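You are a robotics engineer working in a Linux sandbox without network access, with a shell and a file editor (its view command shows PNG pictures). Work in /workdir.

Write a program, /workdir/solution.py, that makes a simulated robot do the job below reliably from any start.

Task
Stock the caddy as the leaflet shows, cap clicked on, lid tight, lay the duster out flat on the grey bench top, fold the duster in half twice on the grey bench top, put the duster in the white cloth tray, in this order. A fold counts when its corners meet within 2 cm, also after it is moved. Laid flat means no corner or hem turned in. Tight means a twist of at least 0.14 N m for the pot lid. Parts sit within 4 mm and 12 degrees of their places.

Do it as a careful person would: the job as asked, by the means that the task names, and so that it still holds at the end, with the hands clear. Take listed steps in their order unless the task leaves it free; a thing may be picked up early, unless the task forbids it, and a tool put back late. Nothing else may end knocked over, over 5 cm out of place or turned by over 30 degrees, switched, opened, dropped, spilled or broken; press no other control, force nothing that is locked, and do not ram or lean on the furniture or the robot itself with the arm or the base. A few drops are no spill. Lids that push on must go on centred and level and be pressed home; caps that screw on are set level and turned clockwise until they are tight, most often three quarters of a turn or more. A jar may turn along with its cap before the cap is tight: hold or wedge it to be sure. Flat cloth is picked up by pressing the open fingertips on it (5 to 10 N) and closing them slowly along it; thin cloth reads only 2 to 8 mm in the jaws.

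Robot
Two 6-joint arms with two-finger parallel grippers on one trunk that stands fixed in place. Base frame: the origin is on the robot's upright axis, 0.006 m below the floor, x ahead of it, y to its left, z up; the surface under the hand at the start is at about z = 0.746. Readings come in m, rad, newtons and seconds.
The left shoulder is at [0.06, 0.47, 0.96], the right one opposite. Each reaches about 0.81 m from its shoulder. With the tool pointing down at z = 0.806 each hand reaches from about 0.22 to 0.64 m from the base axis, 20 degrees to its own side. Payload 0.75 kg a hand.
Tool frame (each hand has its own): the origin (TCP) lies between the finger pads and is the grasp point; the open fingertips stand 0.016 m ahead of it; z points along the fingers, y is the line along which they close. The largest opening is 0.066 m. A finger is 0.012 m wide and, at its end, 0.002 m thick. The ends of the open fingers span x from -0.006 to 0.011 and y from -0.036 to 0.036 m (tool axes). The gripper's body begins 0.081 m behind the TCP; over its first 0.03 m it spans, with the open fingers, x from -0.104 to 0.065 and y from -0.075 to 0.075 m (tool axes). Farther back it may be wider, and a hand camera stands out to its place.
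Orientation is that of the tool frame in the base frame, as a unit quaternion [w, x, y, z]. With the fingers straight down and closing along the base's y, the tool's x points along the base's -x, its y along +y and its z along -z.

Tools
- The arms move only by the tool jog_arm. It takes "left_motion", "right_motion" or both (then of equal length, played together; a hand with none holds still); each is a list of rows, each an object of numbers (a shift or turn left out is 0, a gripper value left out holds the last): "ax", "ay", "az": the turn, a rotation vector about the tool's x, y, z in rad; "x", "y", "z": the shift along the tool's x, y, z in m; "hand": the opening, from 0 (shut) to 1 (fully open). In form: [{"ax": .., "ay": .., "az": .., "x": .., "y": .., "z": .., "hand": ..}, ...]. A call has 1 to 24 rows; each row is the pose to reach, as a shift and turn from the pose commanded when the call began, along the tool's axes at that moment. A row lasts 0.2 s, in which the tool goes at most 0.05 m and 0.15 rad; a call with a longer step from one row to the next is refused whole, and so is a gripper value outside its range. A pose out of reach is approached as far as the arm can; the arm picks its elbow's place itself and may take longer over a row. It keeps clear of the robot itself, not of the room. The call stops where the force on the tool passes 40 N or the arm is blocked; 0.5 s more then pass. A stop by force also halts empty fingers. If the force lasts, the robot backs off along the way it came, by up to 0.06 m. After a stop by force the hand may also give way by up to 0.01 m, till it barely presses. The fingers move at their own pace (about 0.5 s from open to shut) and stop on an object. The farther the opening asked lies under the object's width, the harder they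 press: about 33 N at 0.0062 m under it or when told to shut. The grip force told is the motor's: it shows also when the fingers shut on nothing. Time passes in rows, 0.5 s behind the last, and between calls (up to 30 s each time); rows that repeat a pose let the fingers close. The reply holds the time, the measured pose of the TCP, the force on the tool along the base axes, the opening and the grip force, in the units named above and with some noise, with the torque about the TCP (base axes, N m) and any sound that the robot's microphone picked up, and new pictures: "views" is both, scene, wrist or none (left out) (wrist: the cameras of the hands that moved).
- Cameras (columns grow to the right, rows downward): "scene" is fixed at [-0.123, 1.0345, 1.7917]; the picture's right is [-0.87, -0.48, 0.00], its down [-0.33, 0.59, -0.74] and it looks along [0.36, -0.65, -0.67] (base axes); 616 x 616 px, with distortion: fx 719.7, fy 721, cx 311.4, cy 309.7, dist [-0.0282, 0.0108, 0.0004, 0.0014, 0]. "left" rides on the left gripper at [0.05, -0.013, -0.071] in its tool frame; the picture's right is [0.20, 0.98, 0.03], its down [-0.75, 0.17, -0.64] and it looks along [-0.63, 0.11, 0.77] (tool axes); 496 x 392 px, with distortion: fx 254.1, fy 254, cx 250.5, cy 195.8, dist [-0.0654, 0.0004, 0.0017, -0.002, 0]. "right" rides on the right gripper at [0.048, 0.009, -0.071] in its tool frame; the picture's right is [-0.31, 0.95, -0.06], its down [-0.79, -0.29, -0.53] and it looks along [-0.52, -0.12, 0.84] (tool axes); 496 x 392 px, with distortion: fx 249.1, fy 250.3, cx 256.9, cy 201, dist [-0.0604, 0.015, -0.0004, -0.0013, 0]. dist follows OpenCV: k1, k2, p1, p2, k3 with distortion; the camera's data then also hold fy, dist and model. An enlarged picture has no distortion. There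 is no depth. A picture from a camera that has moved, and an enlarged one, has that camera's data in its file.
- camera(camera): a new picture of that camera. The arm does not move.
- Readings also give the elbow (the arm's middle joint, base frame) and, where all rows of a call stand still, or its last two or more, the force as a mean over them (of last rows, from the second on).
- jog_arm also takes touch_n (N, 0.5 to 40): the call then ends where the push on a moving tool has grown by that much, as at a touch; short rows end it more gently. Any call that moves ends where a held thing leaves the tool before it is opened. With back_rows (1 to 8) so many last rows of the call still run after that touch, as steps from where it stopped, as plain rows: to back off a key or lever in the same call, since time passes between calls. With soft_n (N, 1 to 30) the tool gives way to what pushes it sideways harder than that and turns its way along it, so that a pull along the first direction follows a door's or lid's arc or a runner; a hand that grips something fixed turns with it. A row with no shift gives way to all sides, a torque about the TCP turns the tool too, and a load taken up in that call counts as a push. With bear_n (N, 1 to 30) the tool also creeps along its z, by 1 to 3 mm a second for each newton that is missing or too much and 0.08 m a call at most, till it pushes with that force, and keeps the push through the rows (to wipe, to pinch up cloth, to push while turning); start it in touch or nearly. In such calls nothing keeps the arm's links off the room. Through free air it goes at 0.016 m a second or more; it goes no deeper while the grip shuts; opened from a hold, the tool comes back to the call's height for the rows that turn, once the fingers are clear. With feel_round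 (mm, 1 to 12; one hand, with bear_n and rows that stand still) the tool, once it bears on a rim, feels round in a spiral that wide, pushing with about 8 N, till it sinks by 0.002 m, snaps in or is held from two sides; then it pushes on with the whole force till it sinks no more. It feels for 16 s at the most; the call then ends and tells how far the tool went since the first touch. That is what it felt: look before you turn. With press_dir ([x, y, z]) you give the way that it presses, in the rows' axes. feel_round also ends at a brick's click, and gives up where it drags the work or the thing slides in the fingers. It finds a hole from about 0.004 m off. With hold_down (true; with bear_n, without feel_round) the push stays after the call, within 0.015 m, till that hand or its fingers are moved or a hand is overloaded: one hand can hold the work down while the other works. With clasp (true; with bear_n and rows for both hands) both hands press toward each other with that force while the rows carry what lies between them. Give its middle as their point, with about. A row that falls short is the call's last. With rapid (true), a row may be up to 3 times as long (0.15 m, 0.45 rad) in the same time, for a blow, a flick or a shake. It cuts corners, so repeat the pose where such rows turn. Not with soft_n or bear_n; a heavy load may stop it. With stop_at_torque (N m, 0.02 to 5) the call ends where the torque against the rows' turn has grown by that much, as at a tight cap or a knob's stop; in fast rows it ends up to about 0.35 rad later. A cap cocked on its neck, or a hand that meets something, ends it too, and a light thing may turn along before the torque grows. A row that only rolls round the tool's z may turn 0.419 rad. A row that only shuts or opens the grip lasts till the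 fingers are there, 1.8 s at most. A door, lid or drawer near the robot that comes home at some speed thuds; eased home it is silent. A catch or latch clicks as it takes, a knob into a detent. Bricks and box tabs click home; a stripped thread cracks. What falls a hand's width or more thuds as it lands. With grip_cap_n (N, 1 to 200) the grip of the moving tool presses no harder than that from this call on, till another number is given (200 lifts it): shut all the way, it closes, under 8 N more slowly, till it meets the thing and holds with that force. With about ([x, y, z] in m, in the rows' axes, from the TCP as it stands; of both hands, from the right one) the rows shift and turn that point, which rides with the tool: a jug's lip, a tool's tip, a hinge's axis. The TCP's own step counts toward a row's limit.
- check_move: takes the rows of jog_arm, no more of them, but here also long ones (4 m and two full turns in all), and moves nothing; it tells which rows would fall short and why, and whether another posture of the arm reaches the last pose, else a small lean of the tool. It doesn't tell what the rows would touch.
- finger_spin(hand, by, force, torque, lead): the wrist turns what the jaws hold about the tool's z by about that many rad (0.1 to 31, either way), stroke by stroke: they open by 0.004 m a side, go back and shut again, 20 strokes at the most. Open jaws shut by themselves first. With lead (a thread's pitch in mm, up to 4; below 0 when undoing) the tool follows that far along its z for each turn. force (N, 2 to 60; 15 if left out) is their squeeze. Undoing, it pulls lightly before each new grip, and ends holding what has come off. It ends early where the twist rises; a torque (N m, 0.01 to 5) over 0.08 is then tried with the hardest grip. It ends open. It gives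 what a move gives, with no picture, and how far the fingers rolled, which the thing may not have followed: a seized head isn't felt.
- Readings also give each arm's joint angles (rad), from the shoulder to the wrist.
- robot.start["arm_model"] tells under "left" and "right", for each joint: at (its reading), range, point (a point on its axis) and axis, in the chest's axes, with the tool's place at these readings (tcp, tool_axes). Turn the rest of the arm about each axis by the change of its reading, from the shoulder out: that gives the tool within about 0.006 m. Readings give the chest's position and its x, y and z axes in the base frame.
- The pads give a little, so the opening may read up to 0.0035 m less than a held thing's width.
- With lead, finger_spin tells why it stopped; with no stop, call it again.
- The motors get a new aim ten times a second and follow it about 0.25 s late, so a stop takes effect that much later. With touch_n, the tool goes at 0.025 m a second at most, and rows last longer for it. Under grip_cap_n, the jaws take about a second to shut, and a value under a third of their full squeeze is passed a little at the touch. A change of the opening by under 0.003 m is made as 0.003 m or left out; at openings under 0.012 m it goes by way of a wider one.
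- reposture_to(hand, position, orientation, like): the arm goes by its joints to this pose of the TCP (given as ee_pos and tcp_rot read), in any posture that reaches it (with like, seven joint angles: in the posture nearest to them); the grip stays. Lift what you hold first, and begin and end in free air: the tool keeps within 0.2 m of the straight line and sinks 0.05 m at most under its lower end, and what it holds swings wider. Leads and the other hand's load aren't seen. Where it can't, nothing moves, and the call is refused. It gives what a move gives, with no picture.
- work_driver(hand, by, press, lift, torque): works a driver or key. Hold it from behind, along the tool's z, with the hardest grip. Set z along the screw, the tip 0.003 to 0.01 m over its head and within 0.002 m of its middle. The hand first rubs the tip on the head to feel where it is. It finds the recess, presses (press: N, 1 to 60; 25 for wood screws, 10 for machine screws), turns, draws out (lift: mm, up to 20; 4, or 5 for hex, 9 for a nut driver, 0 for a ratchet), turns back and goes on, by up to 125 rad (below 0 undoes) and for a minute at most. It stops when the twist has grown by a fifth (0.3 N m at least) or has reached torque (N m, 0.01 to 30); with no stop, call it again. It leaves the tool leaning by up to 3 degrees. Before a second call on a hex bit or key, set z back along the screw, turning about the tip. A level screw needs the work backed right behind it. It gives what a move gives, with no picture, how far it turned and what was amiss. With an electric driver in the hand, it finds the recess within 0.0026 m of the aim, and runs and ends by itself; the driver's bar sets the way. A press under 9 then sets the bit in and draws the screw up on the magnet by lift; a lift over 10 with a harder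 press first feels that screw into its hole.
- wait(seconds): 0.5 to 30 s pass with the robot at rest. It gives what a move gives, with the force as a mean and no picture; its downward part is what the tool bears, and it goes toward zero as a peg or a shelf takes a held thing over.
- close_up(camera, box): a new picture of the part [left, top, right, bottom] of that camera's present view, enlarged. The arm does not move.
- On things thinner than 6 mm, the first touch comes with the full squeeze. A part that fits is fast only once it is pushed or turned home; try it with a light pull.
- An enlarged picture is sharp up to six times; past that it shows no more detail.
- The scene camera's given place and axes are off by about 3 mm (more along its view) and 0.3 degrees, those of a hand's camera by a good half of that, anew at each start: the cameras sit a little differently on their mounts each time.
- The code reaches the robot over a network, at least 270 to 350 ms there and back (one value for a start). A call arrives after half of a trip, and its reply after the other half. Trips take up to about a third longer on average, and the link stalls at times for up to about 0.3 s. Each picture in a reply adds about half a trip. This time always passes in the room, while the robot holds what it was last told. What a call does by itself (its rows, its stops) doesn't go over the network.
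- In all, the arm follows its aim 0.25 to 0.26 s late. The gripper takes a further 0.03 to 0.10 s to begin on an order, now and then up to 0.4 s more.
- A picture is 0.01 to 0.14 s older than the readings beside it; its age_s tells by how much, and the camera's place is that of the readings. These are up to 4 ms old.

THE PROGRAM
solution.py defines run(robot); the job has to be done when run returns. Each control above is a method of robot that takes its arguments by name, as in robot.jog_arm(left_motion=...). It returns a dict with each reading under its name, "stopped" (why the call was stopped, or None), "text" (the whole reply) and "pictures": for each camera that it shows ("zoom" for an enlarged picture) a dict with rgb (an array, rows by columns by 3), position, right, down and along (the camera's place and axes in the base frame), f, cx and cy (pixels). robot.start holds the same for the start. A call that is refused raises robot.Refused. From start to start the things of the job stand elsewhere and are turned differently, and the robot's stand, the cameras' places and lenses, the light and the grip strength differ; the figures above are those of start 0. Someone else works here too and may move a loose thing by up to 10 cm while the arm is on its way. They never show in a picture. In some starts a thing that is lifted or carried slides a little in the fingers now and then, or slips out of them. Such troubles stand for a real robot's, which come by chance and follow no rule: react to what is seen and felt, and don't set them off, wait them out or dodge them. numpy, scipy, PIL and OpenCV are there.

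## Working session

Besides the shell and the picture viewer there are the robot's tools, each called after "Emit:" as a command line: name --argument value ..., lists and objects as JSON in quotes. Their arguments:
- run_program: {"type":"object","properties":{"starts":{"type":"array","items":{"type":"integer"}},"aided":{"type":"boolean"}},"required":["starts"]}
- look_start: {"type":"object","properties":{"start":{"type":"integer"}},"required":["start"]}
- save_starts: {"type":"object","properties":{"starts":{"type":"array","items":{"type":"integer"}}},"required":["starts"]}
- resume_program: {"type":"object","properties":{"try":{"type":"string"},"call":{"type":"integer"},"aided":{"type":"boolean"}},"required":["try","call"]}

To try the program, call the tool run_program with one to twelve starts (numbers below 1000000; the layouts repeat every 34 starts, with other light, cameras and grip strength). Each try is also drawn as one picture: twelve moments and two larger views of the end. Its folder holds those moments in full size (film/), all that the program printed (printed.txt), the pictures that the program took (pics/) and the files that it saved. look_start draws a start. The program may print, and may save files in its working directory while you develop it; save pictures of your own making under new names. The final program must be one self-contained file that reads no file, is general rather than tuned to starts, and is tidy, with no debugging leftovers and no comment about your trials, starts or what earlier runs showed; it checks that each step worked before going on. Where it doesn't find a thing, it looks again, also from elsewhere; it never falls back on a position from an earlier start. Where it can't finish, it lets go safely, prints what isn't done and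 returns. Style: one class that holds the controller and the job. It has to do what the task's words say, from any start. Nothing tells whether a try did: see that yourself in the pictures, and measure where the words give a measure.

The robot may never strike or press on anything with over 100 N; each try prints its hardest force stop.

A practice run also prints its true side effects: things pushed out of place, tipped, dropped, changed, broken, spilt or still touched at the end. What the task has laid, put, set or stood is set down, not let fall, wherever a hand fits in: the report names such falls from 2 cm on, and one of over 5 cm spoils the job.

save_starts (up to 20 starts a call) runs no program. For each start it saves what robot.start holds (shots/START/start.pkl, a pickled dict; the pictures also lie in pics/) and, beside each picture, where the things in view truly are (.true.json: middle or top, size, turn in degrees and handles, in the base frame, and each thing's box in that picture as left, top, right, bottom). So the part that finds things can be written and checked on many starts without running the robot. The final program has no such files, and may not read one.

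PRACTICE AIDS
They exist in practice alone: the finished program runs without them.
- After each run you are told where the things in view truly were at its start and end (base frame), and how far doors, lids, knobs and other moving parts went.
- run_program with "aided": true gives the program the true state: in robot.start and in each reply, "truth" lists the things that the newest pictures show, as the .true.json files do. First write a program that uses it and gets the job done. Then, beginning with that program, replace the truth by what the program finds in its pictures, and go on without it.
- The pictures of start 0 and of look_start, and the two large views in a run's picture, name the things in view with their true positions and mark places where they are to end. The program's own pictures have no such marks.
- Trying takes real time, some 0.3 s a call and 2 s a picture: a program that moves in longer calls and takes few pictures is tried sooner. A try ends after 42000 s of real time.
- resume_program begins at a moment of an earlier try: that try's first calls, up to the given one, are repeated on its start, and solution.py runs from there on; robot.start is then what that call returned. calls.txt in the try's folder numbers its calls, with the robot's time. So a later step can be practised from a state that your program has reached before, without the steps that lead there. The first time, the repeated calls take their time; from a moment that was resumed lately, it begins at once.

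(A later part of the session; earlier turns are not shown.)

View /workdir/tmp/o.png

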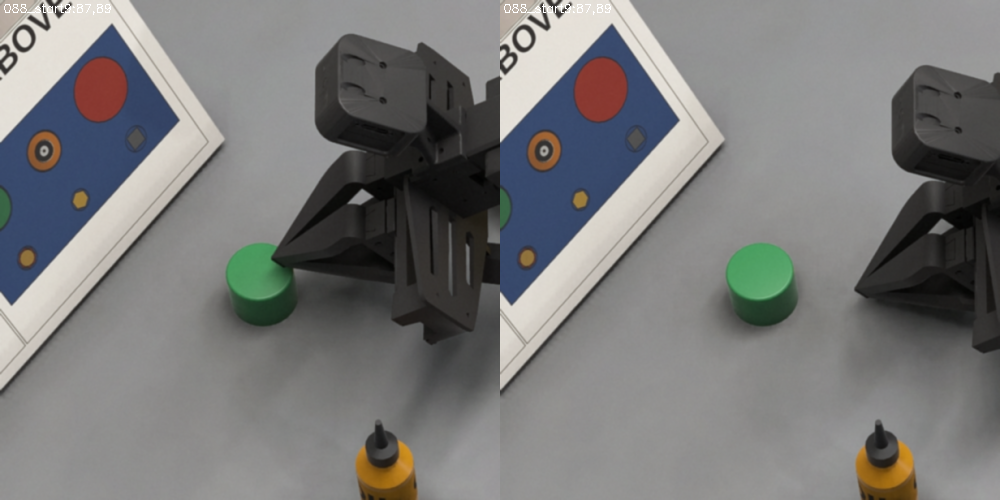

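```bash
cd /workdir && cat > tmp/a.py <<'E'
from dev.util import *
j=state('088_start9','cal');top=j.place['cap'][:3,3]+.027*UP;h='right';o=bearing(top-SHOULDER[h]);print(np.degrees(j.zero[h]),j.stand[h][:3,3])
for short in (0,.004,.008):
  for dz in (.002,-.004):
    for lean in (.95,1.,1.04,1.08):
        t=pose(pointing_down(o,lean),top+dz*UP-short*heading(o))@pose(np.eye(3),-TIPS);print(short,dz,lean,j.posture(h,t).round(3).tolist())
E
python tmp/a.py
```

```text
[ 0.   -0.43  0.13  1.14 -1.64  4.9 ] [-0.01  0.   -0.  ]
0 0.002 0.95 [0.632, 1.238, 0.673, -0.008, 0.31, -0.106]
0 0.002 1.0 [0.632, 1.221, 0.741, 0.001, 0.209, -0.115]
0 0.002 1.04 [0.632, 1.212, 0.784, 0.021, 0.134, -0.135]
0 0.002 1.08 [0.631, 1.208, 0.821, 0.122, 0.062, -0.236]
0 -0.004 0.95 [0.632, 1.252, 0.664, -0.008, 0.304, -0.106]
0 -0.004 1.0 [0.632, 1.235, 0.732, 0.002, 0.204, -0.116]
0 -0.004 1.04 [0.632, 1.227, 0.775, 0.024, 0.128, -0.138]
0 -0.004 1.08 [0.631, 1.223, 0.811, 0.152, 0.057, -0.266]
0.004 0.002 0.95 [0.632, 1.213, 0.726, -0.007, 0.283, -0.107]
0.004 0.002 1.0 [0.632, 1.198, 0.787, 0.005, 0.185, -0.119]
0.004 0.002 1.04 [0.632, 1.192, 0.828, 0.033, 0.111, -0.147]
0.004 0.002 1.08 [0.631, 1.189, 0.862, 0.376, 0.041, -0.49]
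0.004 -0.004 0.95 [0.632, 1.227, 0.718, -0.006, 0.276, -0.108]
0.004 -0.004 1.0 [0.632, 1.213, 0.779, 0.006, 0.179, -0.12]
0.004 -0.004 1.04 [0.632, 1.206, 0.819, 0.038, 0.105, -0.152]
0.004 -0.004 1.08 [0.631, 1.204, 0.853, 0.688, 0.036, -0.802]
0.008 0.002 0.95 [0.632, 1.19, 0.773, -0.005, 0.258, -0.109]
0.008 0.002 1.0 [0.632, 1.178, 0.831, 0.01, 0.162, -0.124]
0.008 0.002 1.04 [0.632, 1.173, 0.869, 0.052, 0.09, -0.166]
0.008 0.002 1.08 [0.631, 1.171, 0.9, 2.628, 0.039, -2.742]
0.008 -0.004 0.95 [0.632, 1.203, 0.766, -0.005, 0.251, -0.109]
0.008 -0.004 1.0 [0.632, 1.192, 0.823, 0.011, 0.156, -0.125]
0.008 -0.004 1.04 [0.631, 1.187, 0.861, 0.061, 0.083, -0.175]
0.008 -0.004 1.08 [0.631, 1.185, 0.892, 2.808, 0.045, -2.922]
```

```bash
cd /workdir && python - <<'E'
from dev.ed import *
put('60_stock.py','drag','''    def stretched(self, hand, spot, slack):
        """The tool pose with the fingertips on a spot, or a little short of it, that strains the arm least; or None."""
        outward = bearing(spot - SHOULDER[hand])
        options = [(min(room, 0.02) - 0.01 * lean - 10 * short, tool)
                   for short in np.arange(0, slack, 0.002) for lean in np.arange(0, 1.01, 0.02)
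                   for tips in [spot + 0.002 * np.sin(lean) * UP - short * heading(outward)]
                   for tool in [pose(pointing_down(outward, lean), tips) @ pose(np.eye(3), -TIPS)]
                   for room in [joint_room(self.posture(hand, tool))] if room > -0.065]
        return max(options, key=lambda option: option[0], default=(0, None))[1]

    def drag(self, name, way):
        """Draw a low thing that can't be taken along the bench, with the fingertips on its top."""
        top = self.extent(name).mean(0) + (RADIUS[name] if name in BARS else HEIGHT[name] / 2) * UP
        hand = self.nearer_hand(top)
        tool, end = (self.stretched(hand, spot, 0.7 * RADIUS[name]) for spot in (top, top + way))
        if top[2] > self.level + 0.05 or tool is None or end is None:
            self.lost[name] = self.place.pop(name)[:3, 3] * UP + flat(top)
            raise RuntimeError(f"the {name} is out of reach")
        self.travel(hand, self.posture(hand, shifted(tool, 0.04 * UP)), 0.0)
        self.approach(hand, tool, (0.015, 0.003))
        self.lost[name] = self.place.pop(name)[:3, 3] * UP + flat(top) + way
        for parts in (np.zeros(3), np.linspace(0, 1, 12)):
            path = [self.posture(hand, between(tool, end, part)) for part in parts]
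            self.play({hand: self.lead(hand, path) + self.strain(hand, path[0], 3.5)})
            self.note('dragged', name, (self.tool(hand) - tool)[:3, 3] * 1000, self.force(hand), self.q[hand]); self.snap('drag', top)  #D
        self.slide(hand, shifted(end, 0.05 * UP))
''')
sub('60_stock.py','''for ahead in (0.003, 0.006, 0.012, 0.016) for lean''','''for ahead in (0.003, 0.006, 0.012)[:1 if name in ("cap", "lid") else 3] for lean''')
sub('60_stock.py','''        self.lost[name] = self.place.pop(name)[:3, 3]
        raise RuntimeError(f"the {name} is out of reach")

    # ---''','''        spot = self.place[name][:3, 3]
        hand = self.nearer_hand(spot)
        if self.hover(hand, spot, 0.25):
            self.sight(hand, name)
        self.drag(name, 0.05 * unit(flat(SHOULDER[hand] - spot)))

    # ---''')
E
cat > tmp/x1.py <<'E'
def experiment(j):
    j.achieve(j.prepare,tries=3);j.mark('cal')
    j.fetch('cap')
    j.locate('cap')
    j.fetch('cap')
E
python build.py tmp/x1.py
```

```text
(no output)
```

Emit:
run_program --starts '[9,43]' --aided true

```text
start 9: the program ran to its end; ended at 184 s after 111 calls; force stops 0; side effects: none; picture: runs/089_start9/film.png
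truly, at the start (base frame, m): care caddy middle [0.521, 0.258, 0.761], turned -4.0 degrees; spray can middle [0.484, 0.066, 0.797], turned -88.0 degrees; grease pot middle [0.336, 0.164, 0.772], turned 148.0 degrees; oil bottle middle [0.539, 0.04, 0.796], turned -92.0 degrees; wire brush middle [0.405, -0.427, 0.761], turned 24.0 degrees; brass rod middle [0.363, -0.414, 0.764], turned 25.0 degrees; polishing stone middle [0.322, -0.398, 0.759], turned 24.0 degrees; can cap middle [0.669, -0.025, 0.76], turned -101.0 degrees; pot lid middle [0.436, -0.032, 0.753], turned -84.0 degrees; duster middle [0.523, -0.225, 0.764], its own corners [[0.453, -0.154, 0.747], [0.449, -0.283, 0.748], [0.601, -0.238, 0.747], [0.62, -0.137, 0.761]], 28% lying open; grey bench top top [0.616, -0.187, 0.746], turned -89.0 degrees; white cloth tray top [0.609, -0.498, 0.75], turned -108.0 degrees; tool rest middle [0.382, -0.383, 0.752], turned -156.0 degrees; cloth tray middle [0.609, -0.498, 0.759], turned -108.0 degrees
truly, at the end (base frame, m): care caddy middle [0.521, 0.258, 0.761], turned -4.0 degrees; spray can middle [0.484, 0.066, 0.797], turned -88.0 degrees; grease pot middle [0.336, 0.164, 0.772], turned 148.0 degrees; oil bottle middle [0.539, 0.04, 0.796], turned -92.0 degrees; wire brush middle [0.405, -0.427, 0.761], turned 24.0 degrees; brass rod middle [0.363, -0.414, 0.764], turned 25.0 degrees; polishing stone middle [0.322, -0.398, 0.759], turned 24.0 degrees; can cap middle [0.327, -0.025, 0.763], turned 42.0 degrees; pot lid middle [0.436, -0.032, 0.753], turned -84.0 degrees; duster middle [0.523, -0.225, 0.764], its own corners [[0.453, -0.154, 0.747], [0.449, -0.283, 0.748], [0.601, -0.238, 0.747], [0.62, -0.137, 0.761]], 28% lying open; grey bench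 top top [0.616, -0.187, 0.746], turned -89.0 degrees; white cloth tray top [0.609, -0.498, 0.75], turned -108.0 degrees; tool rest middle [0.382, -0.383, 0.752], turned -156.0 degrees

start 43: the program ran to its end; ended at 53 s after 70 calls; force stops 0; side effects: none; picture: runs/089_start43/film.png
truly, at the start (base frame, m): care caddy middle [0.519, 0.358, 0.746], turned -4.0 degrees; spray can middle [0.482, 0.166, 0.782], turned -88.0 degrees; grease pot middle [0.334, 0.264, 0.757], turned 148.0 degrees; oil bottle middle [0.537, 0.14, 0.781], turned -92.0 degrees; wire brush middle [0.404, -0.327, 0.745], turned 24.0 degrees; brass rod middle [0.362, -0.314, 0.749], turned 25.0 degrees; polishing stone middle [0.32, -0.298, 0.743], turned 24.0 degrees; can cap middle [0.667, 0.075, 0.744], turned -101.0 degrees; pot lid middle [0.434, 0.069, 0.737], turned -84.0 degrees; duster middle [0.522, -0.125, 0.749], its own corners [[0.451, -0.054, 0.732], [0.447, -0.183, 0.733], [0.599, -0.138, 0.732], [0.618, -0.037, 0.745]], 28% lying open; grey bench top top [0.615, -0.087, 0.731], turned -89.0 degrees; white cloth tray top [0.608, -0.398, 0.735], turned -108.0 degrees; tool rest middle [0.38, -0.283, 0.737], turned -156.0 degrees; cloth tray middle [0.608, -0.398, 0.743], turned -108.0 degrees
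truly, at the end (base frame, m): care caddy middle [0.519, 0.358, 0.746], turned -4.0 degrees; spray can middle [0.482, 0.166, 0.782], turned -88.0 degrees; grease pot middle [0.334, 0.264, 0.757], turned 148.0 degrees; oil bottle middle [0.537, 0.14, 0.781], turned -92.0 degrees; wire brush middle [0.404, -0.327, 0.745], turned 24.0 degrees; brass rod middle [0.362, -0.314, 0.749], turned 25.0 degrees; polishing stone middle [0.32, -0.298, 0.743], turned 24.0 degrees; can cap middle [0.667, 0.075, 0.744], turned -101.0 degrees; pot lid middle [0.434, 0.069, 0.737], turned -84.0 degrees; duster middle [0.522, -0.125, 0.749], its own corners [[0.451, -0.054, 0.732], [0.447, -0.183, 0.733], [0.599, -0.138, 0.732], [0.618, -0.037, 0.745]], 28% lying open; grey bench top top [0.615, -0.087, 0.731], turned -89.0 degrees; white cloth tray top [0.608, -0.398, 0.735], turned -108.0 degrees; tool rest middle [0.38, -0.283, 0.737], turned -156.0 degrees; cloth tray middle [0.608, -0.398, 0.743], turned -108.0 degrees
Traceback (most recent call last):
  File "solution.py", line 2730, in run
    try: experiment(job)
         ~~~~~~~~~~^^^^^
  File "solution.py", line 2742, in experiment
    j.achieve(j.prepare,tries=3);j.mark('cal')
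    ~~~~~~~~~^^^^^^^^^^^^^^^^^^^
  File "solution.py", line 2598, in achieve
    raise RuntimeError(trouble)
RuntimeError: the caddy was not found
```

```bash
cd /workdir && for d in runs/089*; do grep -A20 'MARK cal' $d/notes.txt | grep -v SNAP | cut -c1-200; done
```

```text
[81 128.3] MARK cal real 108 cpu 9
[83 132.9] confirm cap right 1.0 1.0 [666.55 -20.73 743.22] 0.0 ('vs truth', [-1.2, -1.5, -0.5], -101.0, 0)
[87 140.5] dragged cap [ 1.42 -1.04  3.47] [-5.  -4.7  8.9] [ 0.63  1.19  0.78 -0.02  0.19 -0.1 ]
[89 144.4] dragged cap [-39.92 -30.6  -17.19] [-0.2  0.  -2.5] [ 0.63  1.13  0.79 -0.04  0.64 -0.07]
[94 150.9] confirm cap scene 0.6084 0.3125 [651.03 -32.9  743.22] 0.0 ('vs truth', [-1.8, -1.5, -3.5], -57.0, 89)
[94 150.9]    first 0.6416
[97 155.2] confirm cap right 0.9988 0.6375 [653.69 -31.17 743.22] 0.0 ('vs truth', [0.8, 0.2, -3.5], -57.0, 89)
[97 155.2]    first 0.9482
[99 159.2] confirm cap right 0.8453 0.4 [654.52 -29.72 743.22] 0.0 ('vs truth', [1.7, 1.6, -3.5], -57.0, 89)
[101 161.2] confirm cap right 0.7735 0.3 [653.87 -29.38 743.22] -0.0 ('vs truth', [1.0, 2.0, -3.5], -57.0, 89)
[103 164.8] pick cap [ 0.14 -0.56 -0.66] lean 0.92 play 0.016 room -0.0572
[104 167.0] closed right cap 0.033
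```

```bash
cd /workdir && head -20 runs/089_start43/notes.txt | cut -c1-150; ls runs/089_start43/pics | head -20; python tmp/show.py 3 520 089_start43:2,4,5
```

```text
[5 2.4] search_caddy [0.2] False [0.48 0.32 0.73]
[6 2.4] search_caddy [0.15] False [0.47 0.29 0.75]
[7 2.4] search_caddy [0.27] False [0.47 0.32 0.74]
[8 2.4] search_caddy [0.14] False [0.41 0.25 0.75]
[12 2.4] search_caddy [0.19] False [0.48 0.32 0.73]
[13 2.4] search_caddy [0.16] False [0.47 0.3  0.75]
[14 2.4] search_caddy [0.26] False [0.46 0.28 0.75]
[15 2.4] search_caddy [0.14] False [0.41 0.25 0.75]
[19 2.4] search_caddy [0.2] False [0.49 0.35 0.72]
[20 2.4] search_caddy [0.12] False [0.47 0.32 0.74]
[21 2.4] search_caddy [0.26] False [0.47 0.31 0.74]
[22 2.4] search_caddy [0.13] False [0.41 0.25 0.75]
[22 2.4] FAILED prepare () the caddy was not found
[29 20.6] search_caddy [0.2] False [0.48 0.32 0.73]
[30 20.6] search_caddy [0.1] False [0.48 0.31 0.75]
[31 20.6] search_caddy [0.26] False [0.46 0.28 0.75]
[32 20.6] search_caddy [0.13] False [0.41 0.25 0.75]
[36 20.6] search_caddy [0.19] False [0.48 0.32 0.73]
[37 20.6] search_caddy [0.12] False [0.47 0.3  0.75]
[38 20.6] search_caddy [0.26] False [0.46 0.28 0.75]
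000_left.json
000_left.png
000_right.json
000_right.png
000_scene.json
000_scene.png
002_scene.json
002_scene.png
003_zoom.json
003_zoom.png
004_scene.json
004_scene.png
005_zoom.json
005_zoom.png
006_zoom.json
006_zoom.png
007_zoom.json
007_zoom.png
008_zoom.json
008_zoom.png
```

View /workdir/tmp/o.png

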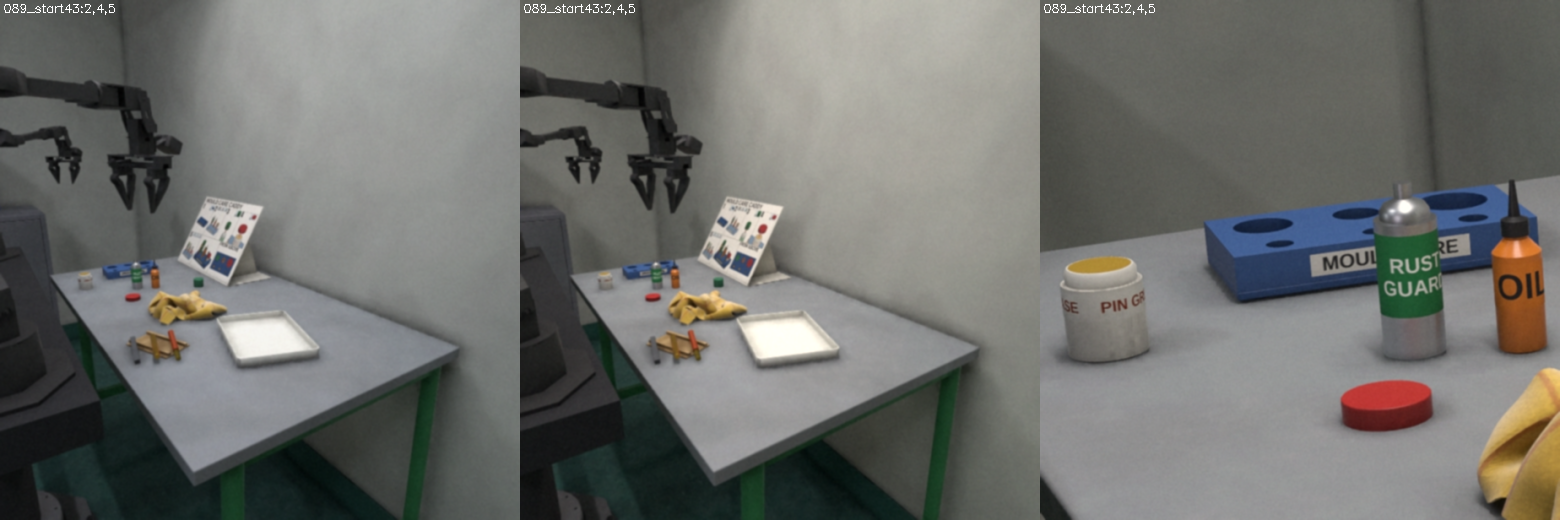

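Emit:
save_starts --starts '[34,35,36,37,38,39,40,41,42,43,44,45,46,47,48,49,50,52,53,55]'

```text
shots/34: start.pkl, pics/000_scene.true.json, pics/000_right.true.json, pics/000_left.true.json
shots/35: start.pkl, pics/000_scene.true.json, pics/000_right.true.json, pics/000_left.true.json
shots/36: start.pkl, pics/000_scene.true.json, pics/000_right.true.json, pics/000_left.true.json
shots/37: start.pkl, pics/000_scene.true.json, pics/000_right.true.json, pics/000_left.true.json
shots/38: start.pkl, pics/000_scene.true.json, pics/000_right.true.json, pics/000_left.true.json
shots/39: start.pkl, pics/000_scene.true.json, pics/000_right.true.json, pics/000_left.true.json
shots/40: start.pkl, pics/000_scene.true.json, pics/000_right.true.json, pics/000_left.true.json
shots/41: start.pkl, pics/000_scene.true.json, pics/000_right.true.json, pics/000_left.true.json
shots/42: start.pkl, pics/000_scene.true.json, pics/000_right.true.json, pics/000_left.true.json
shots/43: start.pkl, pics/000_scene.true.json, pics/000_right.true.json, pics/000_left.true.json
shots/44: start.pkl, pics/000_scene.true.json, pics/000_right.true.json, pics/000_left.true.json
shots/45: start.pkl, pics/000_scene.true.json, pics/000_right.true.json, pics/000_left.true.json
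shots/46: start.pkl, pics/000_scene.true.json, pics/000_right.true.json, pics/000_left.true.json
shots/47: start.pkl, pics/000_scene.true.json, pics/000_right.true.json, pics/000_left.true.json
shots/48: start.pkl, pics/000_scene.true.json, pics/000_right.true.json, pics/000_left.true.json
shots/49: start.pkl, pics/000_scene.true.json, pics/000_right.true.json, pics/000_left.true.json
shots/50: start.pkl, pics/000_scene.true.json, pics/000_right.true.json, pics/000_left.true.json
shots/52: start.pkl, pics/000_scene.true.json, pics/000_right.true.json, pics/000_left.true.json
shots/53: start.pkl, pics/000_scene.true.json, pics/000_right.true.json, pics/000_left.true.json
shots/55: start.pkl, pics/000_scene.true.json, pics/000_right.true.json, pics/000_left.true.json
```

Emit:
save_starts --starts '[56,57,58,59,60,61,62,63,64,65,66,67,77,111,145,179,94,128,162,196]'

```text
shots/56: start.pkl, pics/000_scene.true.json, pics/000_right.true.json, pics/000_left.true.json
shots/57: start.pkl, pics/000_scene.true.json, pics/000_right.true.json, pics/000_left.true.json
shots/58: start.pkl, pics/000_scene.true.json, pics/000_right.true.json, pics/000_left.true.json
shots/59: start.pkl, pics/000_scene.true.json, pics/000_right.true.json, pics/000_left.true.json
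shots/60: start.pkl, pics/000_scene.true.json, pics/000_right.true.json, pics/000_left.true.json
shots/61: start.pkl, pics/000_scene.true.json, pics/000_right.true.json, pics/000_left.true.json
shots/62: start.pkl, pics/000_scene.true.json, pics/000_right.true.json, pics/000_left.true.json
shots/63: start.pkl, pics/000_scene.true.json, pics/000_right.true.json, pics/000_left.true.json
shots/64: start.pkl, pics/000_scene.true.json, pics/000_right.true.json, pics/000_left.true.json
shots/65: start.pkl, pics/000_scene.true.json, pics/000_right.true.json, pics/000_left.true.json
shots/66: start.pkl, pics/000_scene.true.json, pics/000_right.true.json, pics/000_left.true.json
shots/67: start.pkl, pics/000_scene.true.json, pics/000_right.true.json, pics/000_left.true.json
shots/77: start.pkl, pics/000_scene.true.json, pics/000_right.true.json, pics/000_left.true.json
shots/111: start.pkl, pics/000_scene.true.json, pics/000_right.true.json, pics/000_left.true.json
shots/145: start.pkl, pics/000_scene.true.json, pics/000_right.true.json, pics/000_left.true.json
shots/179: start.pkl, pics/000_scene.true.json, pics/000_right.true.json, pics/000_left.true.json
shots/94: start.pkl, pics/000_scene.true.json, pics/000_right.true.json, pics/000_left.true.json
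shots/128: start.pkl, pics/000_scene.true.json, pics/000_right.true.json, pics/000_left.true.json
shots/162: start.pkl, pics/000_scene.true.json, pics/000_right.true.json, pics/000_left.true.json
shots/196: start.pkl, pics/000_scene.true.json, pics/000_right.true.json, pics/000_left.true.json
```

```bash
cd /workdir && cat > tmp/a.py <<'E'
from dev.util import *
R=[]
for s in sorted(int(d[6:]) for d in glob.glob('shots/*')):
    p=json.load(open(glob.glob(f'shots/{s}/pics/*scene.json')[0]));D={}
    for g in glob.glob(f'shots/{s}/pics/*.true.json'):
        U=json.load(open(g));U=U if isinstance(U,list) else U.get('things');D.update({t['name']:t for t in U})
    e=np.array(p['position']);b=D['grey bench top'];b=np.array(b.get('top',b.get('centre')));c=np.array(D['care caddy']['centre']) if 'care caddy' in D else np.zeros(3)
    el=lambda q:np.degrees(np.arcsin(unit(e-q)[2]))
    R.append((el(np.array([.44,0,.74])),s,s%34,e,round(p['f']),round(el(c)),round(length(e-c),2),b,c[:2]))
for r in sorted(R,key=lambda r:r[0]): print(round(r[0]),*r[1:])
E
python tmp/a.py
```

```text
Traceback (most recent call last):
  File "/workdir/tmp/a.py", line 7, in <module>
    e=np.array(p['position']);b=D['grey bench top'];b=np.array(b.get('top',b.get('centre')));c=np.array(D['care caddy']['centre']) if 'care caddy' in D else np.zeros(3)
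                                ~^^^^^^^^^^^^^^^^^^
KeyError: 'grey bench top'
```

```bash
cd /workdir && sed -i "s/b=D\['grey bench top'\]/b=D.get('grey bench top',{'top':[0,0,0]})/" tmp/a.py && python tmp/a.py | sed 's/  */ /g'
```

```text
20 43 9 [ 0.08 -1.14 1.17] 480 15 1.61 [ 0.61 -0.09 0.73] [0.52 0.36]
26 21 21 [ 0.18 -1.14 1.31] 448 19 1.67 [ 0.58 -0.07 0.75] [0.56 0.39]
33 63 29 [0.25 1.26 1.56] 551 55 0.99 [0.58 0.31 0.73] [0.52 0.77]
34 49 15 [-0.3 1.5 1.86] 797 37 1.86 [ 0.57 -0.04 0.73] [0.59 0.31]
34 22 22 [-0.32 1.43 1.85] 781 38 1.77 [ 0.57 -0.04 0.74] [0.51 0.31]
36 10 10 [ 0.18 -1.05 1.52] 489 30 1.55 [ 0.57 -0.1 0.74] [0.54 0.24]
36 46 12 [-0.58 -1.28 1.93] 796 31 2.25 [ 0.58 -0.02 0.74] [0.5 0.3]
36 65 31 [0.37 1.03 1.49] 576 42 1.09 [ 0.58 -0. 0.75] [0.57 0.24]
37 34 0 [-0.64 1.13 1.92] 789 42 1.72 [0 0 0] [0.35 0.33]
37 25 25 [ 0.04 -1.26 1.76] 646 32 1.88 [ 0.59 -0.08 0.73] [0.52 0.25]
38 16 16 [0.17 0.91 1.49] 568 43 1.07 [ 0.6 -0.06 0.74] [0.61 0.27]
38 13 13 [0.16 0.97 1.54] 555 47 1.07 [0.56 0.02 0.74] [0.55 0.35]
38 27 27 [0.17 0.92 1.5 ] 555 47 1.03 [ 0.59 -0.05 0.74] [0.6 0.37]
39 17 17 [0.16 0.91 1.51] 552 53 0.94 [ 0.56 -0.05 0.74] [0.45 0.42]
39 56 22 [-0.47 -1.75 2.34] 805 35 2.78 [0 0 0] [0.51 0.31]
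39 53 19 [-0.38 1.23 1.96] 789 40 1.86 [0 0 0] [0.58 0.19]
39 32 32 [-0.24 1.3 1.95] 821 40 1.83 [ 0.6 -0.14 0.74] [0.56 0.16]
40 3 3 [0.19 0.89 1.52] 556 46 1.07 [0 0 0] [0.56 0.25]
40 36 2 [0.29 0.89 1.51] 566 43 1.09 [ 0.56 -0.12 0.75] [0.54 0.12]
41 59 25 [ 0.15 -0.96 1.61] 524 34 1.53 [ 0.59 -0.08 0.74] [0.52 0.25]
41 6 6 [-0.3 1.25 2. ] 797 45 1.76 [ 0.6 -0.11 0.74] [0.53 0.33]
41 12 12 [0.2 0.93 1.58] 554 50 1.08 [ 0.58 -0.02 0.74] [0.5 0.3]
42 23 23 [ 0.12 -0.93 1.61] 527 35 1.51 [ 0.6 -0.06 0.73] [0.55 0.24]
42 0 0 [-0.12 1.03 1.79] 720 50 1.34 [ 0.58 -0.06 0.75] [0.35 0.33]
42 44 10 [ 0.17 -0.97 1.65] 515 35 1.55 [ 0.57 -0.1 0.74] [0.54 0.24]
42 57 23 [0.18 0.86 1.56] 582 48 1.09 [ 0.6 -0.06 0.73] [0.55 0.24]
43 55 21 [ 0.13 -0.93 1.64] 493 32 1.64 [ 0.58 -0.07 0.74] [0.56 0.39]
43 41 7 [-0.8 1.2 2.34] 751 42 2.37 [0 0 0] [0.52 0.05]
43 2 2 [-0.49 -1.21 2.17] 722 40 2.2 [ 0.56 -0.12 0.73] [0.54 0.12]
43 39 5 [-0.02 1.01 1.78] 759 47 1.41 [ 0.57 -0.14 0.73] [0.59 0.26]
43 196 26 [ 0.66 -0.83 1.56] 461 26 1.81 [0 0 0] [0.15 0.71]
44 38 4 [-0.25 1.28 2.14] 781 50 1.8 [ 0.58 -0.01 0.74] [0.42 0.35]
44 4 4 [0.16 0.86 1.63] 525 57 1.05 [ 0.58 -0.01 0.73] [0.42 0.35]
45 14 14 [0.03 1.02 1.84] 736 49 1.42 [ 0.6 -0.11 0.75] [0.58 0.27]
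45 47 13 [-0.51 -1.05 2.17] 757 39 2.25 [0 0 0] [0.55 0.35]
46 88 20 [-0.36 -1.19 2.23] 761 42 2.21 [ 0.54 -0.06 0.74] [0.51 0.21]
46 33 33 [0. 1.26 2.13] 758 49 1.82 [ 0.55 -0.16 0.73] [0.45 0.16]
46 111 9 [0.16 1.05 1.89] 745 55 1.37 [ 0.61 -0.09 0.75] [0.52 0.36]
47 18 18 [0.03 1.28 2.21] 774 50 1.9 [ 0.62 -0.05 0.73] [0.68 0.26]
48 60 26 [ 0.89 -0.79 1.76] 682 31 1.95 [0.49 0.47 0.73] [0.15 0.71]
48 58 24 [-0.62 -0.87 2.27] 712 43 2.21 [ 0.59 -0.1 0.75] [0.55 0.24]
49 77 9 [-0.2 -0.94 2.04] 603 42 1.89 [0 0 0] [0.52 0.26]
49 35 1 [0.23 0.78 1.67] 558 55 1.11 [0 0 0] [0.51 0.21]
52 11 11 [-0.03 1.16 2.33] 781 56 1.89 [ 0.55 -0.05 0.74] [0.56 0.29]
52 30 30 [-0.09 -0.9 2.07] 606 46 1.83 [ 0.61 -0.12 0.74] [0.5 0.23]
52 62 28 [0.23 0.73 1.73] 540 60 1.14 [ 0.58 -0.08 0.73] [0.52 0.24]
53 128 26 [ 0.74 -0.86 1.96] 687 36 2.06 [0.49 0.47 0.74] [0.15 0.71]
53 31 31 [-0.04 0.82 2.01] 730 54 1.56 [ 0.62 -0.06 0.74] [0.62 0.19]
53 29 29 [-0.01 0.64 1.79] 527 62 1.15 [0.57 0.01 0.75] [0.5 0.47]
53 94 26 [ 0.63 -0.67 1.67] 651 32 1.72 [0 0 0] [0.15 0.71]
54 145 9 [0.04 0.81 1.98] 709 59 1.42 [ 0.62 -0.19 0.75] [0.52 0.26]
55 64 30 [0.05 0.58 1.72] 534 60 1.13 [ 0.61 -0.12 0.73] [0.5 0.23]
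55 28 28 [0.02 0.82 2.06] 682 60 1.52 [ 0.58 -0.08 0.74] [0.52 0.24]
55 1 1 [-0.06 0.76 2.06] 712 58 1.52 [0 0 0] [0.51 0.21]
55 19 19 [0.09 0.65 1.81] 495 60 1.2 [ 0.59 -0.01 0.75] [0.58 0.29]
56 40 6 [-0.01 -0.6 1.84] 454 45 1.54 [ 0.6 -0.11 0.73] [0.53 0.33]
56 67 33 [0.28 0.66 1.75] 541 62 1.12 [ 0.55 -0.16 0.74] [0.45 0.16]
56 48 14 [0.07 0.81 2.06] 688 60 1.5 [ 0.6 -0.11 0.74] [0.58 0.27]
56 61 27 [0.1 0.84 2.09] 663 63 1.51 [0 0 0] [0.6 0.37]
56 85 17 [-0.2 0.61 2.06] 640 60 1.49 [ 0.61 -0.1 0.75] [0.5 0.37]
56 15 15 [-0.01 0.55 1.81] 505 56 1.27 [ 0.62 -0.09 0.75] [0.64 0.26]
57 50 16 [0.2 0.66 1.81] 538 61 1.19 [ 0.6 -0.06 0.75] [0.61 0.27]
57 162 26 [ 0.72 -0.63 1.8 ] 452 36 1.79 [0 0 0] [0.15 0.71]
58 37 3 [0.04 0.55 1.81] 535 60 1.21 [ 0.57 -0.07 0.75] [0.56 0.25]
58 24 24 [0.17 0.81 2.1 ] 674 63 1.51 [ 0.59 -0.1 0.73] [0.55 0.24]
60 20 20 [0.08 0.74 2.15] 649 63 1.56 [ 0.59 -0.06 0.74] [0.56 0.21]
60 7 7 [0.13 0.52 1.81] 519 63 1.19 [ 0.61 -0.13 0.73] [0.52 0.15]
61 54 20 [0.1 0.53 1.85] 505 63 1.23 [ 0.59 -0.06 0.75] [0.56 0.21]
61 66 32 [0.01 0.63 2.12] 660 62 1.56 [ 0.6 -0.14 0.73] [0.56 0.16]
62 5 5 [0.1 0.69 2.15] 652 65 1.53 [ 0.57 -0.14 0.75] [0.59 0.26]
62 45 11 [0.2 0.56 1.88] 528 68 1.21 [ 0.55 -0.05 0.74] [0.56 0.29]
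63 179 9 [0.26 0.53 1.82] 546 70 1.13 [ 0.62 -0.19 0.74] [0.52 0.26]
63 52 18 [0.22 0.55 1.88] 505 65 1.25 [ 0.62 -0.05 0.73] [0.68 0.26]
64 9 9 [0.04 0.56 2.17] 655 68 1.52 [ 0.62 -0.19 0.75] [0.52 0.26]
65 42 8 [0.07 0.36 1.85] 577 64 1.21 [ 0.59 -0.22 0.75] [0.53 0.09]
72 51 17 [ 0.01 -0.3 2.34] 614 62 1.79 [ 0.61 -0.1 0.74] [0.5 0.37]
74 26 26 [ 0.57 -0.3 1.86] 480 45 1.55 [0 0 0] [0.15 0.71]
74 8 8 [0.09 0.11 2.02] 559 70 1.34 [ 0.57 -0.02 0.74] [0.51 0.29]
```

```bash
cd /workdir && grep -i 'thud\|left the tool\|leaves\|slipp' runs/02[3-8]*/notes.txt runs/085*/notes.txt | grep -v 'duster slipped\|RuntimeError' | sed 's/runs.//;s/.notes.txt//' | cut -c1-170
```

```text
024_start15:[287 546.1]    >> jog_arm stopped in row 5 (right hand): the held thing left the tool; the commanded pose is now the measured one | heard: thud / stopped in r
024_start15:[287 546.1] FAILED stock ('rod',) stopped in row 5 (right hand): the held thing left the tool; the commanded pose is now the measured one
024_start15:[316 604.5]    >> jog_arm stopped in row 3 (right hand): the held thing left the tool; the commanded pose is now the measured one | stopped in row 3 (right ha
024_start15:[316 604.5] FAILED stock ('rod',) stopped in row 3 (right hand): the held thing left the tool; the commanded pose is now the measured one
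024_start15:[331 632.5]    >> jog_arm stopped in row 3 (right hand): the held thing left the tool; the commanded pose is now the measured one | stopped in row 3 (right ha
024_start15:[331 632.5] FAILED stock ('rod',) stopped in row 3 (right hand): the held thing left the tool; the commanded pose is now the measured one
024_start21:[268 504.6]    >> jog_arm stopped in row 24 (right hand): the held thing left the tool; the commanded pose is now the measured one | heard: thud / stopped in 
024_start21:[268 504.6] FAILED stock ('rod',) stopped in row 24 (right hand): the held thing left the tool; the commanded pose is now the measured one
026_start5:[197 375.6]    >> jog_arm None | heard: thud
027_start15:[326 598.5]    >> jog_arm stopped in row 6 (right hand): the held thing left the tool; the commanded pose is now the measured one | 
027_start15:[326 598.5] FAILED stock ('rod',) stopped in row 6 (right hand): the held thing left the tool; the commanded pose is now the measured one
085_start1:[576 1149.3]    >> jog_arm stopped in row 12 (left hand): the held thing left the tool; the commanded pose is now the measured one | 
085_start1:[576 1149.3] FAILED fold_duster () stopped in row 12 (left hand): the held thing left the tool; the commanded pose is now the measured one
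085_start1:[990 2043.7]    >> jog_arm stopped in row 2 (left hand): the held thing left the tool; the commanded pose is now the measured one | 
085_start1:[1016 2100.4]    >> jog_arm stopped in row 2 (left hand): the held thing left the tool; the commanded pose is now the measured one | 
085_start1:[1053 2177.9]    >> jog_arm stopped in row 2 (left hand): the held thing left the tool; the commanded pose is now the measured one | 
085_start11:[432 814.2]    >> jog_arm stopped in row 4 (left hand): the held thing left the tool; the commanded pose is now the measured one | 
085_start11:[432 814.2] FAILED fold_duster () stopped in row 4 (left hand): the held thing left the tool; the commanded pose is now the measured one
085_start22:[170 277.2]    >> jog_arm stopped in row 5 (left hand): the held thing left the tool; the commanded pose is now the measured one | heard: thud
085_start22:[170 277.2] FAILED stock ('lid',) stopped in row 5 (left hand): the held thing left the tool; the commanded pose is now the measured one
085_start22:[732 1393.5]    >> jog_arm stopped in row 3 (left hand): the held thing left the tool; the commanded pose is now the measured one | 
085_start22:[732 1393.5] FAILED fold_duster () stopped in row 3 (left hand): the held thing left the tool; the commanded pose is now the measured one
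085_start23:[522 1046.1]    >> jog_arm stopped in row 7 (right hand): the held thing left the tool; the commanded pose is now the measured one | 
085_start24:[416 751.9]    >> jog_arm None | heard: thud
085_start27:[334 628.9]    >> jog_arm stopped in row 6 (right hand): the held thing left the tool; the commanded pose is now the measured one | 
085_start27:[334 628.9] FAILED stock ('rod',) stopped in row 6 (right hand): the held thing left the tool; the commanded pose is now the measured one
085_start27:[336 632.1]    >> jog_arm stopped in row 1 (right hand): the held thing left the tool; the commanded pose is now the measured one | 
085_start3:[369 677.8]    >> jog_arm stopped in row 6 (right hand): the held thing left the tool; the commanded pose is now the measured one | 
085_start3:[369 677.8] FAILED stock ('rod',) stopped in row 6 (right hand): the held thing left the tool; the commanded pose is now the measured one
085_start3:[624 1216.9]    >> jog_arm stopped in row 2 (left hand): the held thing left the tool; the commanded pose is now the measured one | 
085_start3:[634 1235.2]    >> jog_arm stopped in row 2 (left hand): the held thing left the tool; the commanded pose is now the measured one | 
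085_start4:[846 1681.5]    >> jog_arm stopped in row 8 (left hand): the held thing left the tool; the commanded pose is now the measured one | 
085_start4:[846 1681.5] FAILED fold_duster () stopped in row 8 (left hand): the held thing left the tool; the commanded pose is now the measured one
085_start4:[909 1806.3]    >> jog_arm stopped in row 3 (left hand): the held thing left the tool; the commanded pose is now the measured one | 
085_start4:[909 1806.3] FAILED fold_duster () stopped in row 3 (left hand): the held thing left the tool; the commanded pose is now the measured one
```

```bash
cd /workdir && python - <<'E'
from dev.ed import *
sub('60_stock.py','''for ahead in (0.003, 0.006, 0.012)[:1 if name in ("cap", "lid") else 3] for lean in (0.85, 0.92, 0.98)]''','''for ahead in (0.003, 0.006, 0.008, 0.01, 0.012) for lean in (0.85, 0.92, 0.98, 1.01)]''')
sub('60_stock.py','''        self.approach(hand, tool, (0.007,))
        self.slide(hand, tool, touching=True)
''','''        self.approach(hand, tool, (0.007,))
        self.slide(hand, tool, touching=True)
        short = (tool - self.tool(hand))[:3, 3] @ flat(tool[:3, 2])
        if short > 0.001:
            self.slide(hand, shifted(tool, short * flat(tool[:3, 2])), touching=True)
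''')
sub('60_stock.py','''                if option:
                    self.pick(hand, name, option[1])
''','''                if option:
                    self.note('far grip', name, carry(inverse(option[1]), TIPS) * 1000)  #D
                    self.pick(hand, name, option[1])
''')
sub('60_stock.py','''if top[2] > self.level + 0.05 or tool is None''','''if name not in (*BARS, "lid") or top[2] > self.level + 0.05 or tool is None''')
E
cat > tmp/x1.py <<'E'
def experiment(j):
    j.achieve(j.prepare,tries=3);j.mark('cal')
    j.fetch('cap')
    j.locate('cap')
E
python build.py tmp/x1.py; for s in 27 3; do grep -B8 'FAILED stock' runs/085_start$s/notes.txt | grep 'grip\|sight\|pick\|closed\|FAILED' | cut -c1-150; done; grep -h 'grip rod' runs/085*/notes.txt
```

```text
[321 604.1] grip rod [ 2.5  0.  38. ] [ 1.  0. -0.]
[323 608.6] sight rod 0.6368 ('vs truth', [-4.7, 2.4, -3.7], -84.0, 81)
[323 608.6] FAILED stock ('rod',) the rod can't be taken this way
[327 616.2] grip rod [ 2.5  0.  48. ] [ 1.  0. -0.]
[329 618.2] sight rod 0.6375 ('vs truth', [-5.1, 3.2, -4.8], -84.0, 81)
[332 624.0] pick rod [ 1.35  1.98 -0.39] lean 0.2551 play 0.016 room 0.5761
[333 625.9] closed right rod 0.0131
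[334 628.9] FAILED stock ('rod',) stopped in row 6 (right hand): the held thing left the tool; the commanded pose is now the measured one
[376 720.5] grip stone [-4.  0. 22.] [ 1.  0. -0.]
[378 724.7] sight stone 0.5681 ('vs truth', [-1.5, -1.6, 3.3], -161.0, 90)
[378 724.7] FAILED stock ('stone',) the stone can't be taken this way
[382 732.2] grip stone [-0.96  0.   22.28] [0.96 0.   0.28]
[384 734.3] sight stone 0.6947 ('vs truth', [-2.3, 0.1, 2.3], -161.0, 90)
[384 734.3] FAILED stock ('stone',) the stone can't be taken this way
[124 205.0] FAILED stock ('cap',) the cap is not where it was
[362 664.0] grip rod [ 1.  0. 28.] [-1.  0. -0.]
[364 668.0] sight rod 0.7139 ('vs truth', [1.7, 0.1, -2.3], 158.0, 90)
[367 673.3] pick rod [1.46 0.38 2.41] lean 0.0299 play 0.016 room 0.2091
[368 675.5] closed right rod 0.0129
[369 677.8] FAILED stock ('rod',) stopped in row 6 (right hand): the held thing left the tool; the commanded pose is now the measured one
[377 693.0] grip rod [-0.96  0.   48.28] [0.96 0.   0.28]
[379 704.9] sight rod 0.649 ('vs truth', [1.3, -0.8, -4.6], 159.0, 82)
[379 704.9] FAILED stock ('rod',) the rod can't be taken this way
[301 564.4] grip rod [ 4.  0. 28.] [-1.  0. -0.]
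[310 566.8] grip rod [-1.  0. 38.] [ 1.  0. -0.]
[376 677.7] grip rod [ 1.  0. 38.] [-1.  0. -0.]
[311 592.0] grip rod [-1.  0. 38.] [ 1.  0. -0.]
[364 644.8] grip rod [-2.44  0.   48.55] [-0.98  0.   -0.22]
[321 604.1] grip rod [ 2.5  0.  38. ] [ 1.  0. -0.]
[327 616.2] grip rod [ 2.5  0.  48. ] [ 1.  0. -0.]
[342 644.4] grip rod [ 0.96  0.   48.28] [-0.96  0.    0.28]
[362 664.0] grip rod [ 1.  0. 28.] [-1.  0. -0.]
[377 693.0] grip rod [-0.96  0.   48.28] [0.96 0.   0.28]
[383 712.2] grip rod [ 2.4   0.   37.31] [0.96 0.   0.28]
[312 567.3] grip rod [-1.  0. 48.] [ 1.  0. -0.]
[332 595.3] grip rod [ 1.  0. 28.] [-1.  0. -0.]
```

Emit:
run_program --starts '[9,77,145]' --aided true

```text
start 9: the program ran to its end; ended at 142 s after 88 calls; force stops 0; side effects: none; picture: runs/092_start9/film.png
truly, at the start (base frame, m): care caddy middle [0.521, 0.258, 0.761], turned -4.0 degrees; spray can middle [0.484, 0.066, 0.797], turned -88.0 degrees; grease pot middle [0.336, 0.164, 0.772], turned 148.0 degrees; oil bottle middle [0.539, 0.04, 0.796], turned -92.0 degrees; wire brush middle [0.405, -0.427, 0.761], turned 24.0 degrees; brass rod middle [0.363, -0.414, 0.764], turned 25.0 degrees; polishing stone middle [0.322, -0.398, 0.759], turned 24.0 degrees; can cap middle [0.669, -0.025, 0.76], turned -101.0 degrees; pot lid middle [0.436, -0.032, 0.753], turned -84.0 degrees; duster middle [0.523, -0.225, 0.764], its own corners [[0.453, -0.154, 0.747], [0.449, -0.283, 0.748], [0.601, -0.238, 0.747], [0.62, -0.137, 0.761]], 28% lying open; grey bench top top [0.616, -0.187, 0.746], turned -89.0 degrees; white cloth tray top [0.609, -0.498, 0.75], turned -108.0 degrees; tool rest middle [0.382, -0.383, 0.752], turned -156.0 degrees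; cloth tray middle [0.609, -0.498, 0.759], turned -108.0 degrees
truly, at the end (base frame, m): care caddy middle [0.521, 0.258, 0.761], turned -4.0 degrees; spray can middle [0.484, 0.066, 0.797], turned -88.0 degrees; grease pot middle [0.336, 0.164, 0.772], turned 148.0 degrees; oil bottle middle [0.539, 0.04, 0.796], turned -92.0 degrees; wire brush middle [0.405, -0.427, 0.761], turned 24.0 degrees; brass rod middle [0.363, -0.414, 0.764], turned 25.0 degrees; polishing stone middle [0.322, -0.398, 0.759], turned 24.0 degrees; can cap middle [0.704, -0.009, 0.76], turned -148.0 degrees; pot lid middle [0.436, -0.032, 0.753], turned -84.0 degrees; duster middle [0.523, -0.225, 0.764], its own corners [[0.453, -0.154, 0.747], [0.449, -0.283, 0.748], [0.601, -0.238, 0.747], [0.62, -0.137, 0.761]], 28% lying open; white cloth tray top [0.609, -0.498, 0.75], turned -108.0 degrees; leaflet middle [0.842, 0.12, 0.879], turned -90.0 degrees; tool rest middle [0.382, -0.383, 0.752], turned -156.0 degrees
Traceback (most recent call last):
  File "solution.py", line 2734, in run
    try: experiment(job)
         ~~~~~~~~~~^^^^^
  File "solution.py", line 2747, in experiment
    j.fetch('cap')
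    ~~~~~~~^^^^^^^
  File "solution.py", line 1737, in fetch
    self.pick(hand, name, option[1])
    ~~~~~~~~~^^^^^^^^^^^^^^^^^^^^^^^
  File "solution.py", line 1583, in pick
    self.close_on(hand, name, tool @ grip)
    ~~~~~~~~~~~~~^^^^^^^^^^^^^^^^^^^^^^^^^
  File "solution.py", line 1544, in close_on
    raise RuntimeError(f"the jaws missed the {name}")
RuntimeError: the jaws missed the cap

start 77: the program ran to its end; ended at 143 s after 79 calls; force stops 0; side effects: none; picture: runs/092_start77/film.png
truly, at the start (base frame, m): care caddy middle [0.521, 0.258, 0.76], turned -4.0 degrees; spray can middle [0.484, 0.066, 0.796], turned -88.0 degrees; grease pot middle [0.336, 0.164, 0.771], turned 148.0 degrees; oil bottle middle [0.539, 0.04, 0.795], turned -92.0 degrees; wire brush middle [0.405, -0.427, 0.76], turned 24.0 degrees; brass rod middle [0.363, -0.414, 0.763], turned 25.0 degrees; polishing stone middle [0.322, -0.398, 0.758], turned 24.0 degrees; can cap middle [0.669, -0.025, 0.759], turned -101.0 degrees; pot lid middle [0.436, -0.032, 0.751], turned -84.0 degrees; duster middle [0.523, -0.225, 0.763], its own corners [[0.453, -0.154, 0.746], [0.449, -0.283, 0.747], [0.601, -0.238, 0.746], [0.62, -0.137, 0.759]], 28% lying open; white cloth tray top [0.609, -0.498, 0.749], turned -108.0 degrees; tool rest middle [0.382, -0.383, 0.751], turned -156.0 degrees; cloth tray middle [0.609, -0.498, 0.758], turned -108.0 degrees
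truly, at the end (base frame, m): care caddy middle [0.521, 0.258, 0.76], turned -4.0 degrees; spray can middle [0.484, 0.066, 0.796], turned -88.0 degrees; grease pot middle [0.336, 0.164, 0.771], turned 148.0 degrees; oil bottle middle [0.539, 0.04, 0.795], turned -92.0 degrees; wire brush middle [0.405, -0.427, 0.76], turned 24.0 degrees; brass rod middle [0.363, -0.414, 0.763], turned 25.0 degrees; polishing stone middle [0.322, -0.398, 0.758], turned 24.0 degrees; can cap middle [0.338, 0.006, 0.759], turned -19.0 degrees; pot lid middle [0.436, -0.032, 0.751], turned -84.0 degrees; duster middle [0.523, -0.225, 0.763], its own corners [[0.453, -0.154, 0.746], [0.449, -0.283, 0.747], [0.601, -0.238, 0.746], [0.62, -0.137, 0.759]], 28% lying open; grey bench top top [0.616, -0.187, 0.745], turned -89.0 degrees; white cloth tray top [0.609, -0.498, 0.749], turned -108.0 degrees

start 145: the program ran to its end; ended at 129 s after 77 calls; force stops 0; side effects: none; picture: runs/092_start145/film.png
truly, at the start (base frame, m): care caddy middle [0.521, 0.258, 0.763], turned -4.0 degrees; spray can middle [0.484, 0.066, 0.798], turned -88.0 degrees; grease pot middle [0.336, 0.164, 0.774], turned 148.0 degrees; oil bottle middle [0.539, 0.04, 0.798], turned -92.0 degrees; wire brush middle [0.405, -0.427, 0.762], turned 24.0 degrees; brass rod middle [0.363, -0.414, 0.766], turned 25.0 degrees; polishing stone middle [0.322, -0.398, 0.76], turned 24.0 degrees; can cap middle [0.669, -0.025, 0.761], turned -101.0 degrees; pot lid middle [0.436, -0.031, 0.754], turned -84.0 degrees; duster middle [0.523, -0.225, 0.766], its own corners [[0.453, -0.154, 0.749], [0.449, -0.283, 0.75], [0.601, -0.238, 0.749], [0.62, -0.137, 0.762]], 28% lying open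; grey bench top top [0.616, -0.187, 0.748], turned -89.0 degrees; white cloth tray top [0.609, -0.498, 0.752], turned -108.0 degrees; tool rest middle [0.382, -0.383, 0.754], turned -156.0 degrees
truly, at the end (base frame, m): care caddy middle [0.521, 0.258, 0.763], turned -4.0 degrees; spray can middle [0.484, 0.066, 0.798], turned -88.0 degrees; grease pot middle [0.336, 0.164, 0.774], turned 148.0 degrees; oil bottle middle [0.539, 0.04, 0.798], turned -92.0 degrees; wire brush middle [0.405, -0.427, 0.762], turned 24.0 degrees; brass rod middle [0.363, -0.414, 0.766], turned 25.0 degrees; polishing stone middle [0.322, -0.398, 0.76], turned 24.0 degrees; can cap middle [0.323, -0.021, 0.761], turned -16.0 degrees; pot lid middle [0.436, -0.031, 0.754], turned -84.0 degrees; duster middle [0.523, -0.225, 0.766], its own corners [[0.453, -0.154, 0.749], [0.449, -0.283, 0.75], [0.601, -0.238, 0.749], [0.62, -0.137, 0.762]], 28% lying open; grey bench top top [0.616, -0.187, 0.748], turned -89.0 degrees; white cloth tray top [0.609, -0.498, 0.752], turned -108.0 degrees; tool rest middle [0.382, -0.383, 0.754], turned -156.0 degrees; cloth tray middle [0.609, -0.498, 0.76], turned -108.0 degrees
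```

```bash
cd /workdir && for d in runs/090*; do grep -A20 'MARK cal' $d/notes.txt | grep -v SNAP | cut -c1-200; done
```

```text
grep: runs/090*/notes.txt: No such file or directory
```

```bash
cd /workdir && for d in runs/092*; do grep -A20 'MARK cal' $d/notes.txt | grep 'far\|pick\|closed' | cut -c1-200; done; python - <<'E'
import pickle,numpy as np
L=pickle.load(open('runs/092_start9/log.pkl','rb'))
for l in L[-4:]: print(l['n'],l['reply']['right_joint angles'],l['reply']['right_wrist_force'],l['reply']['right_grip_width'],l['aim']['right'].round(3))
E
```

```text
[60 93.3] far grip cap [-5.08  0.   24.19]
[66 104.7] pick cap [0.58 0.98 1.58] lean 1.01 play 0.016 room -0.0631
[67 106.3] closed right cap 0.0324
[61 100.8] far grip cap [-5.08  0.   24.19]
[67 113.2] pick cap [-0.49  0.37  0.87] lean 1.01 play 0.016 room -0.0662
[68 114.8] closed right cap 0.0321
[81 128.7] far grip cap [-5.08  0.   24.19]
[87 139.7] pick cap [ 1.34 -1.97  0.23] lean 1.01 play 0.016 room -0.0679
[88 141.6] closed right cap 0.0
    self.pick(hand, name, option[1])
  File "solution.py", line 1583, in pickTraceback (most recent call last):
  File "<stdin>", line 3, in <module>
KeyError: 'right_joint angles'
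```

```bash
cd /workdir && cat tmp/cl.py && N=7 python tmp/cl.py 7 230 085_start1 085_start3 085_start4 085_start7 085_start11 085_start22 085_start23 085_start24 085_start27
```

```text
"""cl.py COLS W RUNGLOB... : the cloth charts of some runs, one run per row"""
from dev.util import *
import os
cols,w=int(sys.argv[1]),int(sys.argv[2]);ims=[]
for g in sys.argv[3:]:
  for r in sorted(glob.glob('runs/'+g)):
    L=[cv2.resize(cv2.imread(f),(w,w),interpolation=cv2.INTER_AREA) for f in sorted(glob.glob(r+'/fit_*_cloth.jpg'),key=lambda f:int(f.split('fit_')[1].split('_')[0]))[:int(os.environ.get('N',99))]]
    while len(L)%cols:L.append(np.zeros((w,w,3),np.uint8))
    ims+=L
mont(ims,'tmp/o.png',cols)
```

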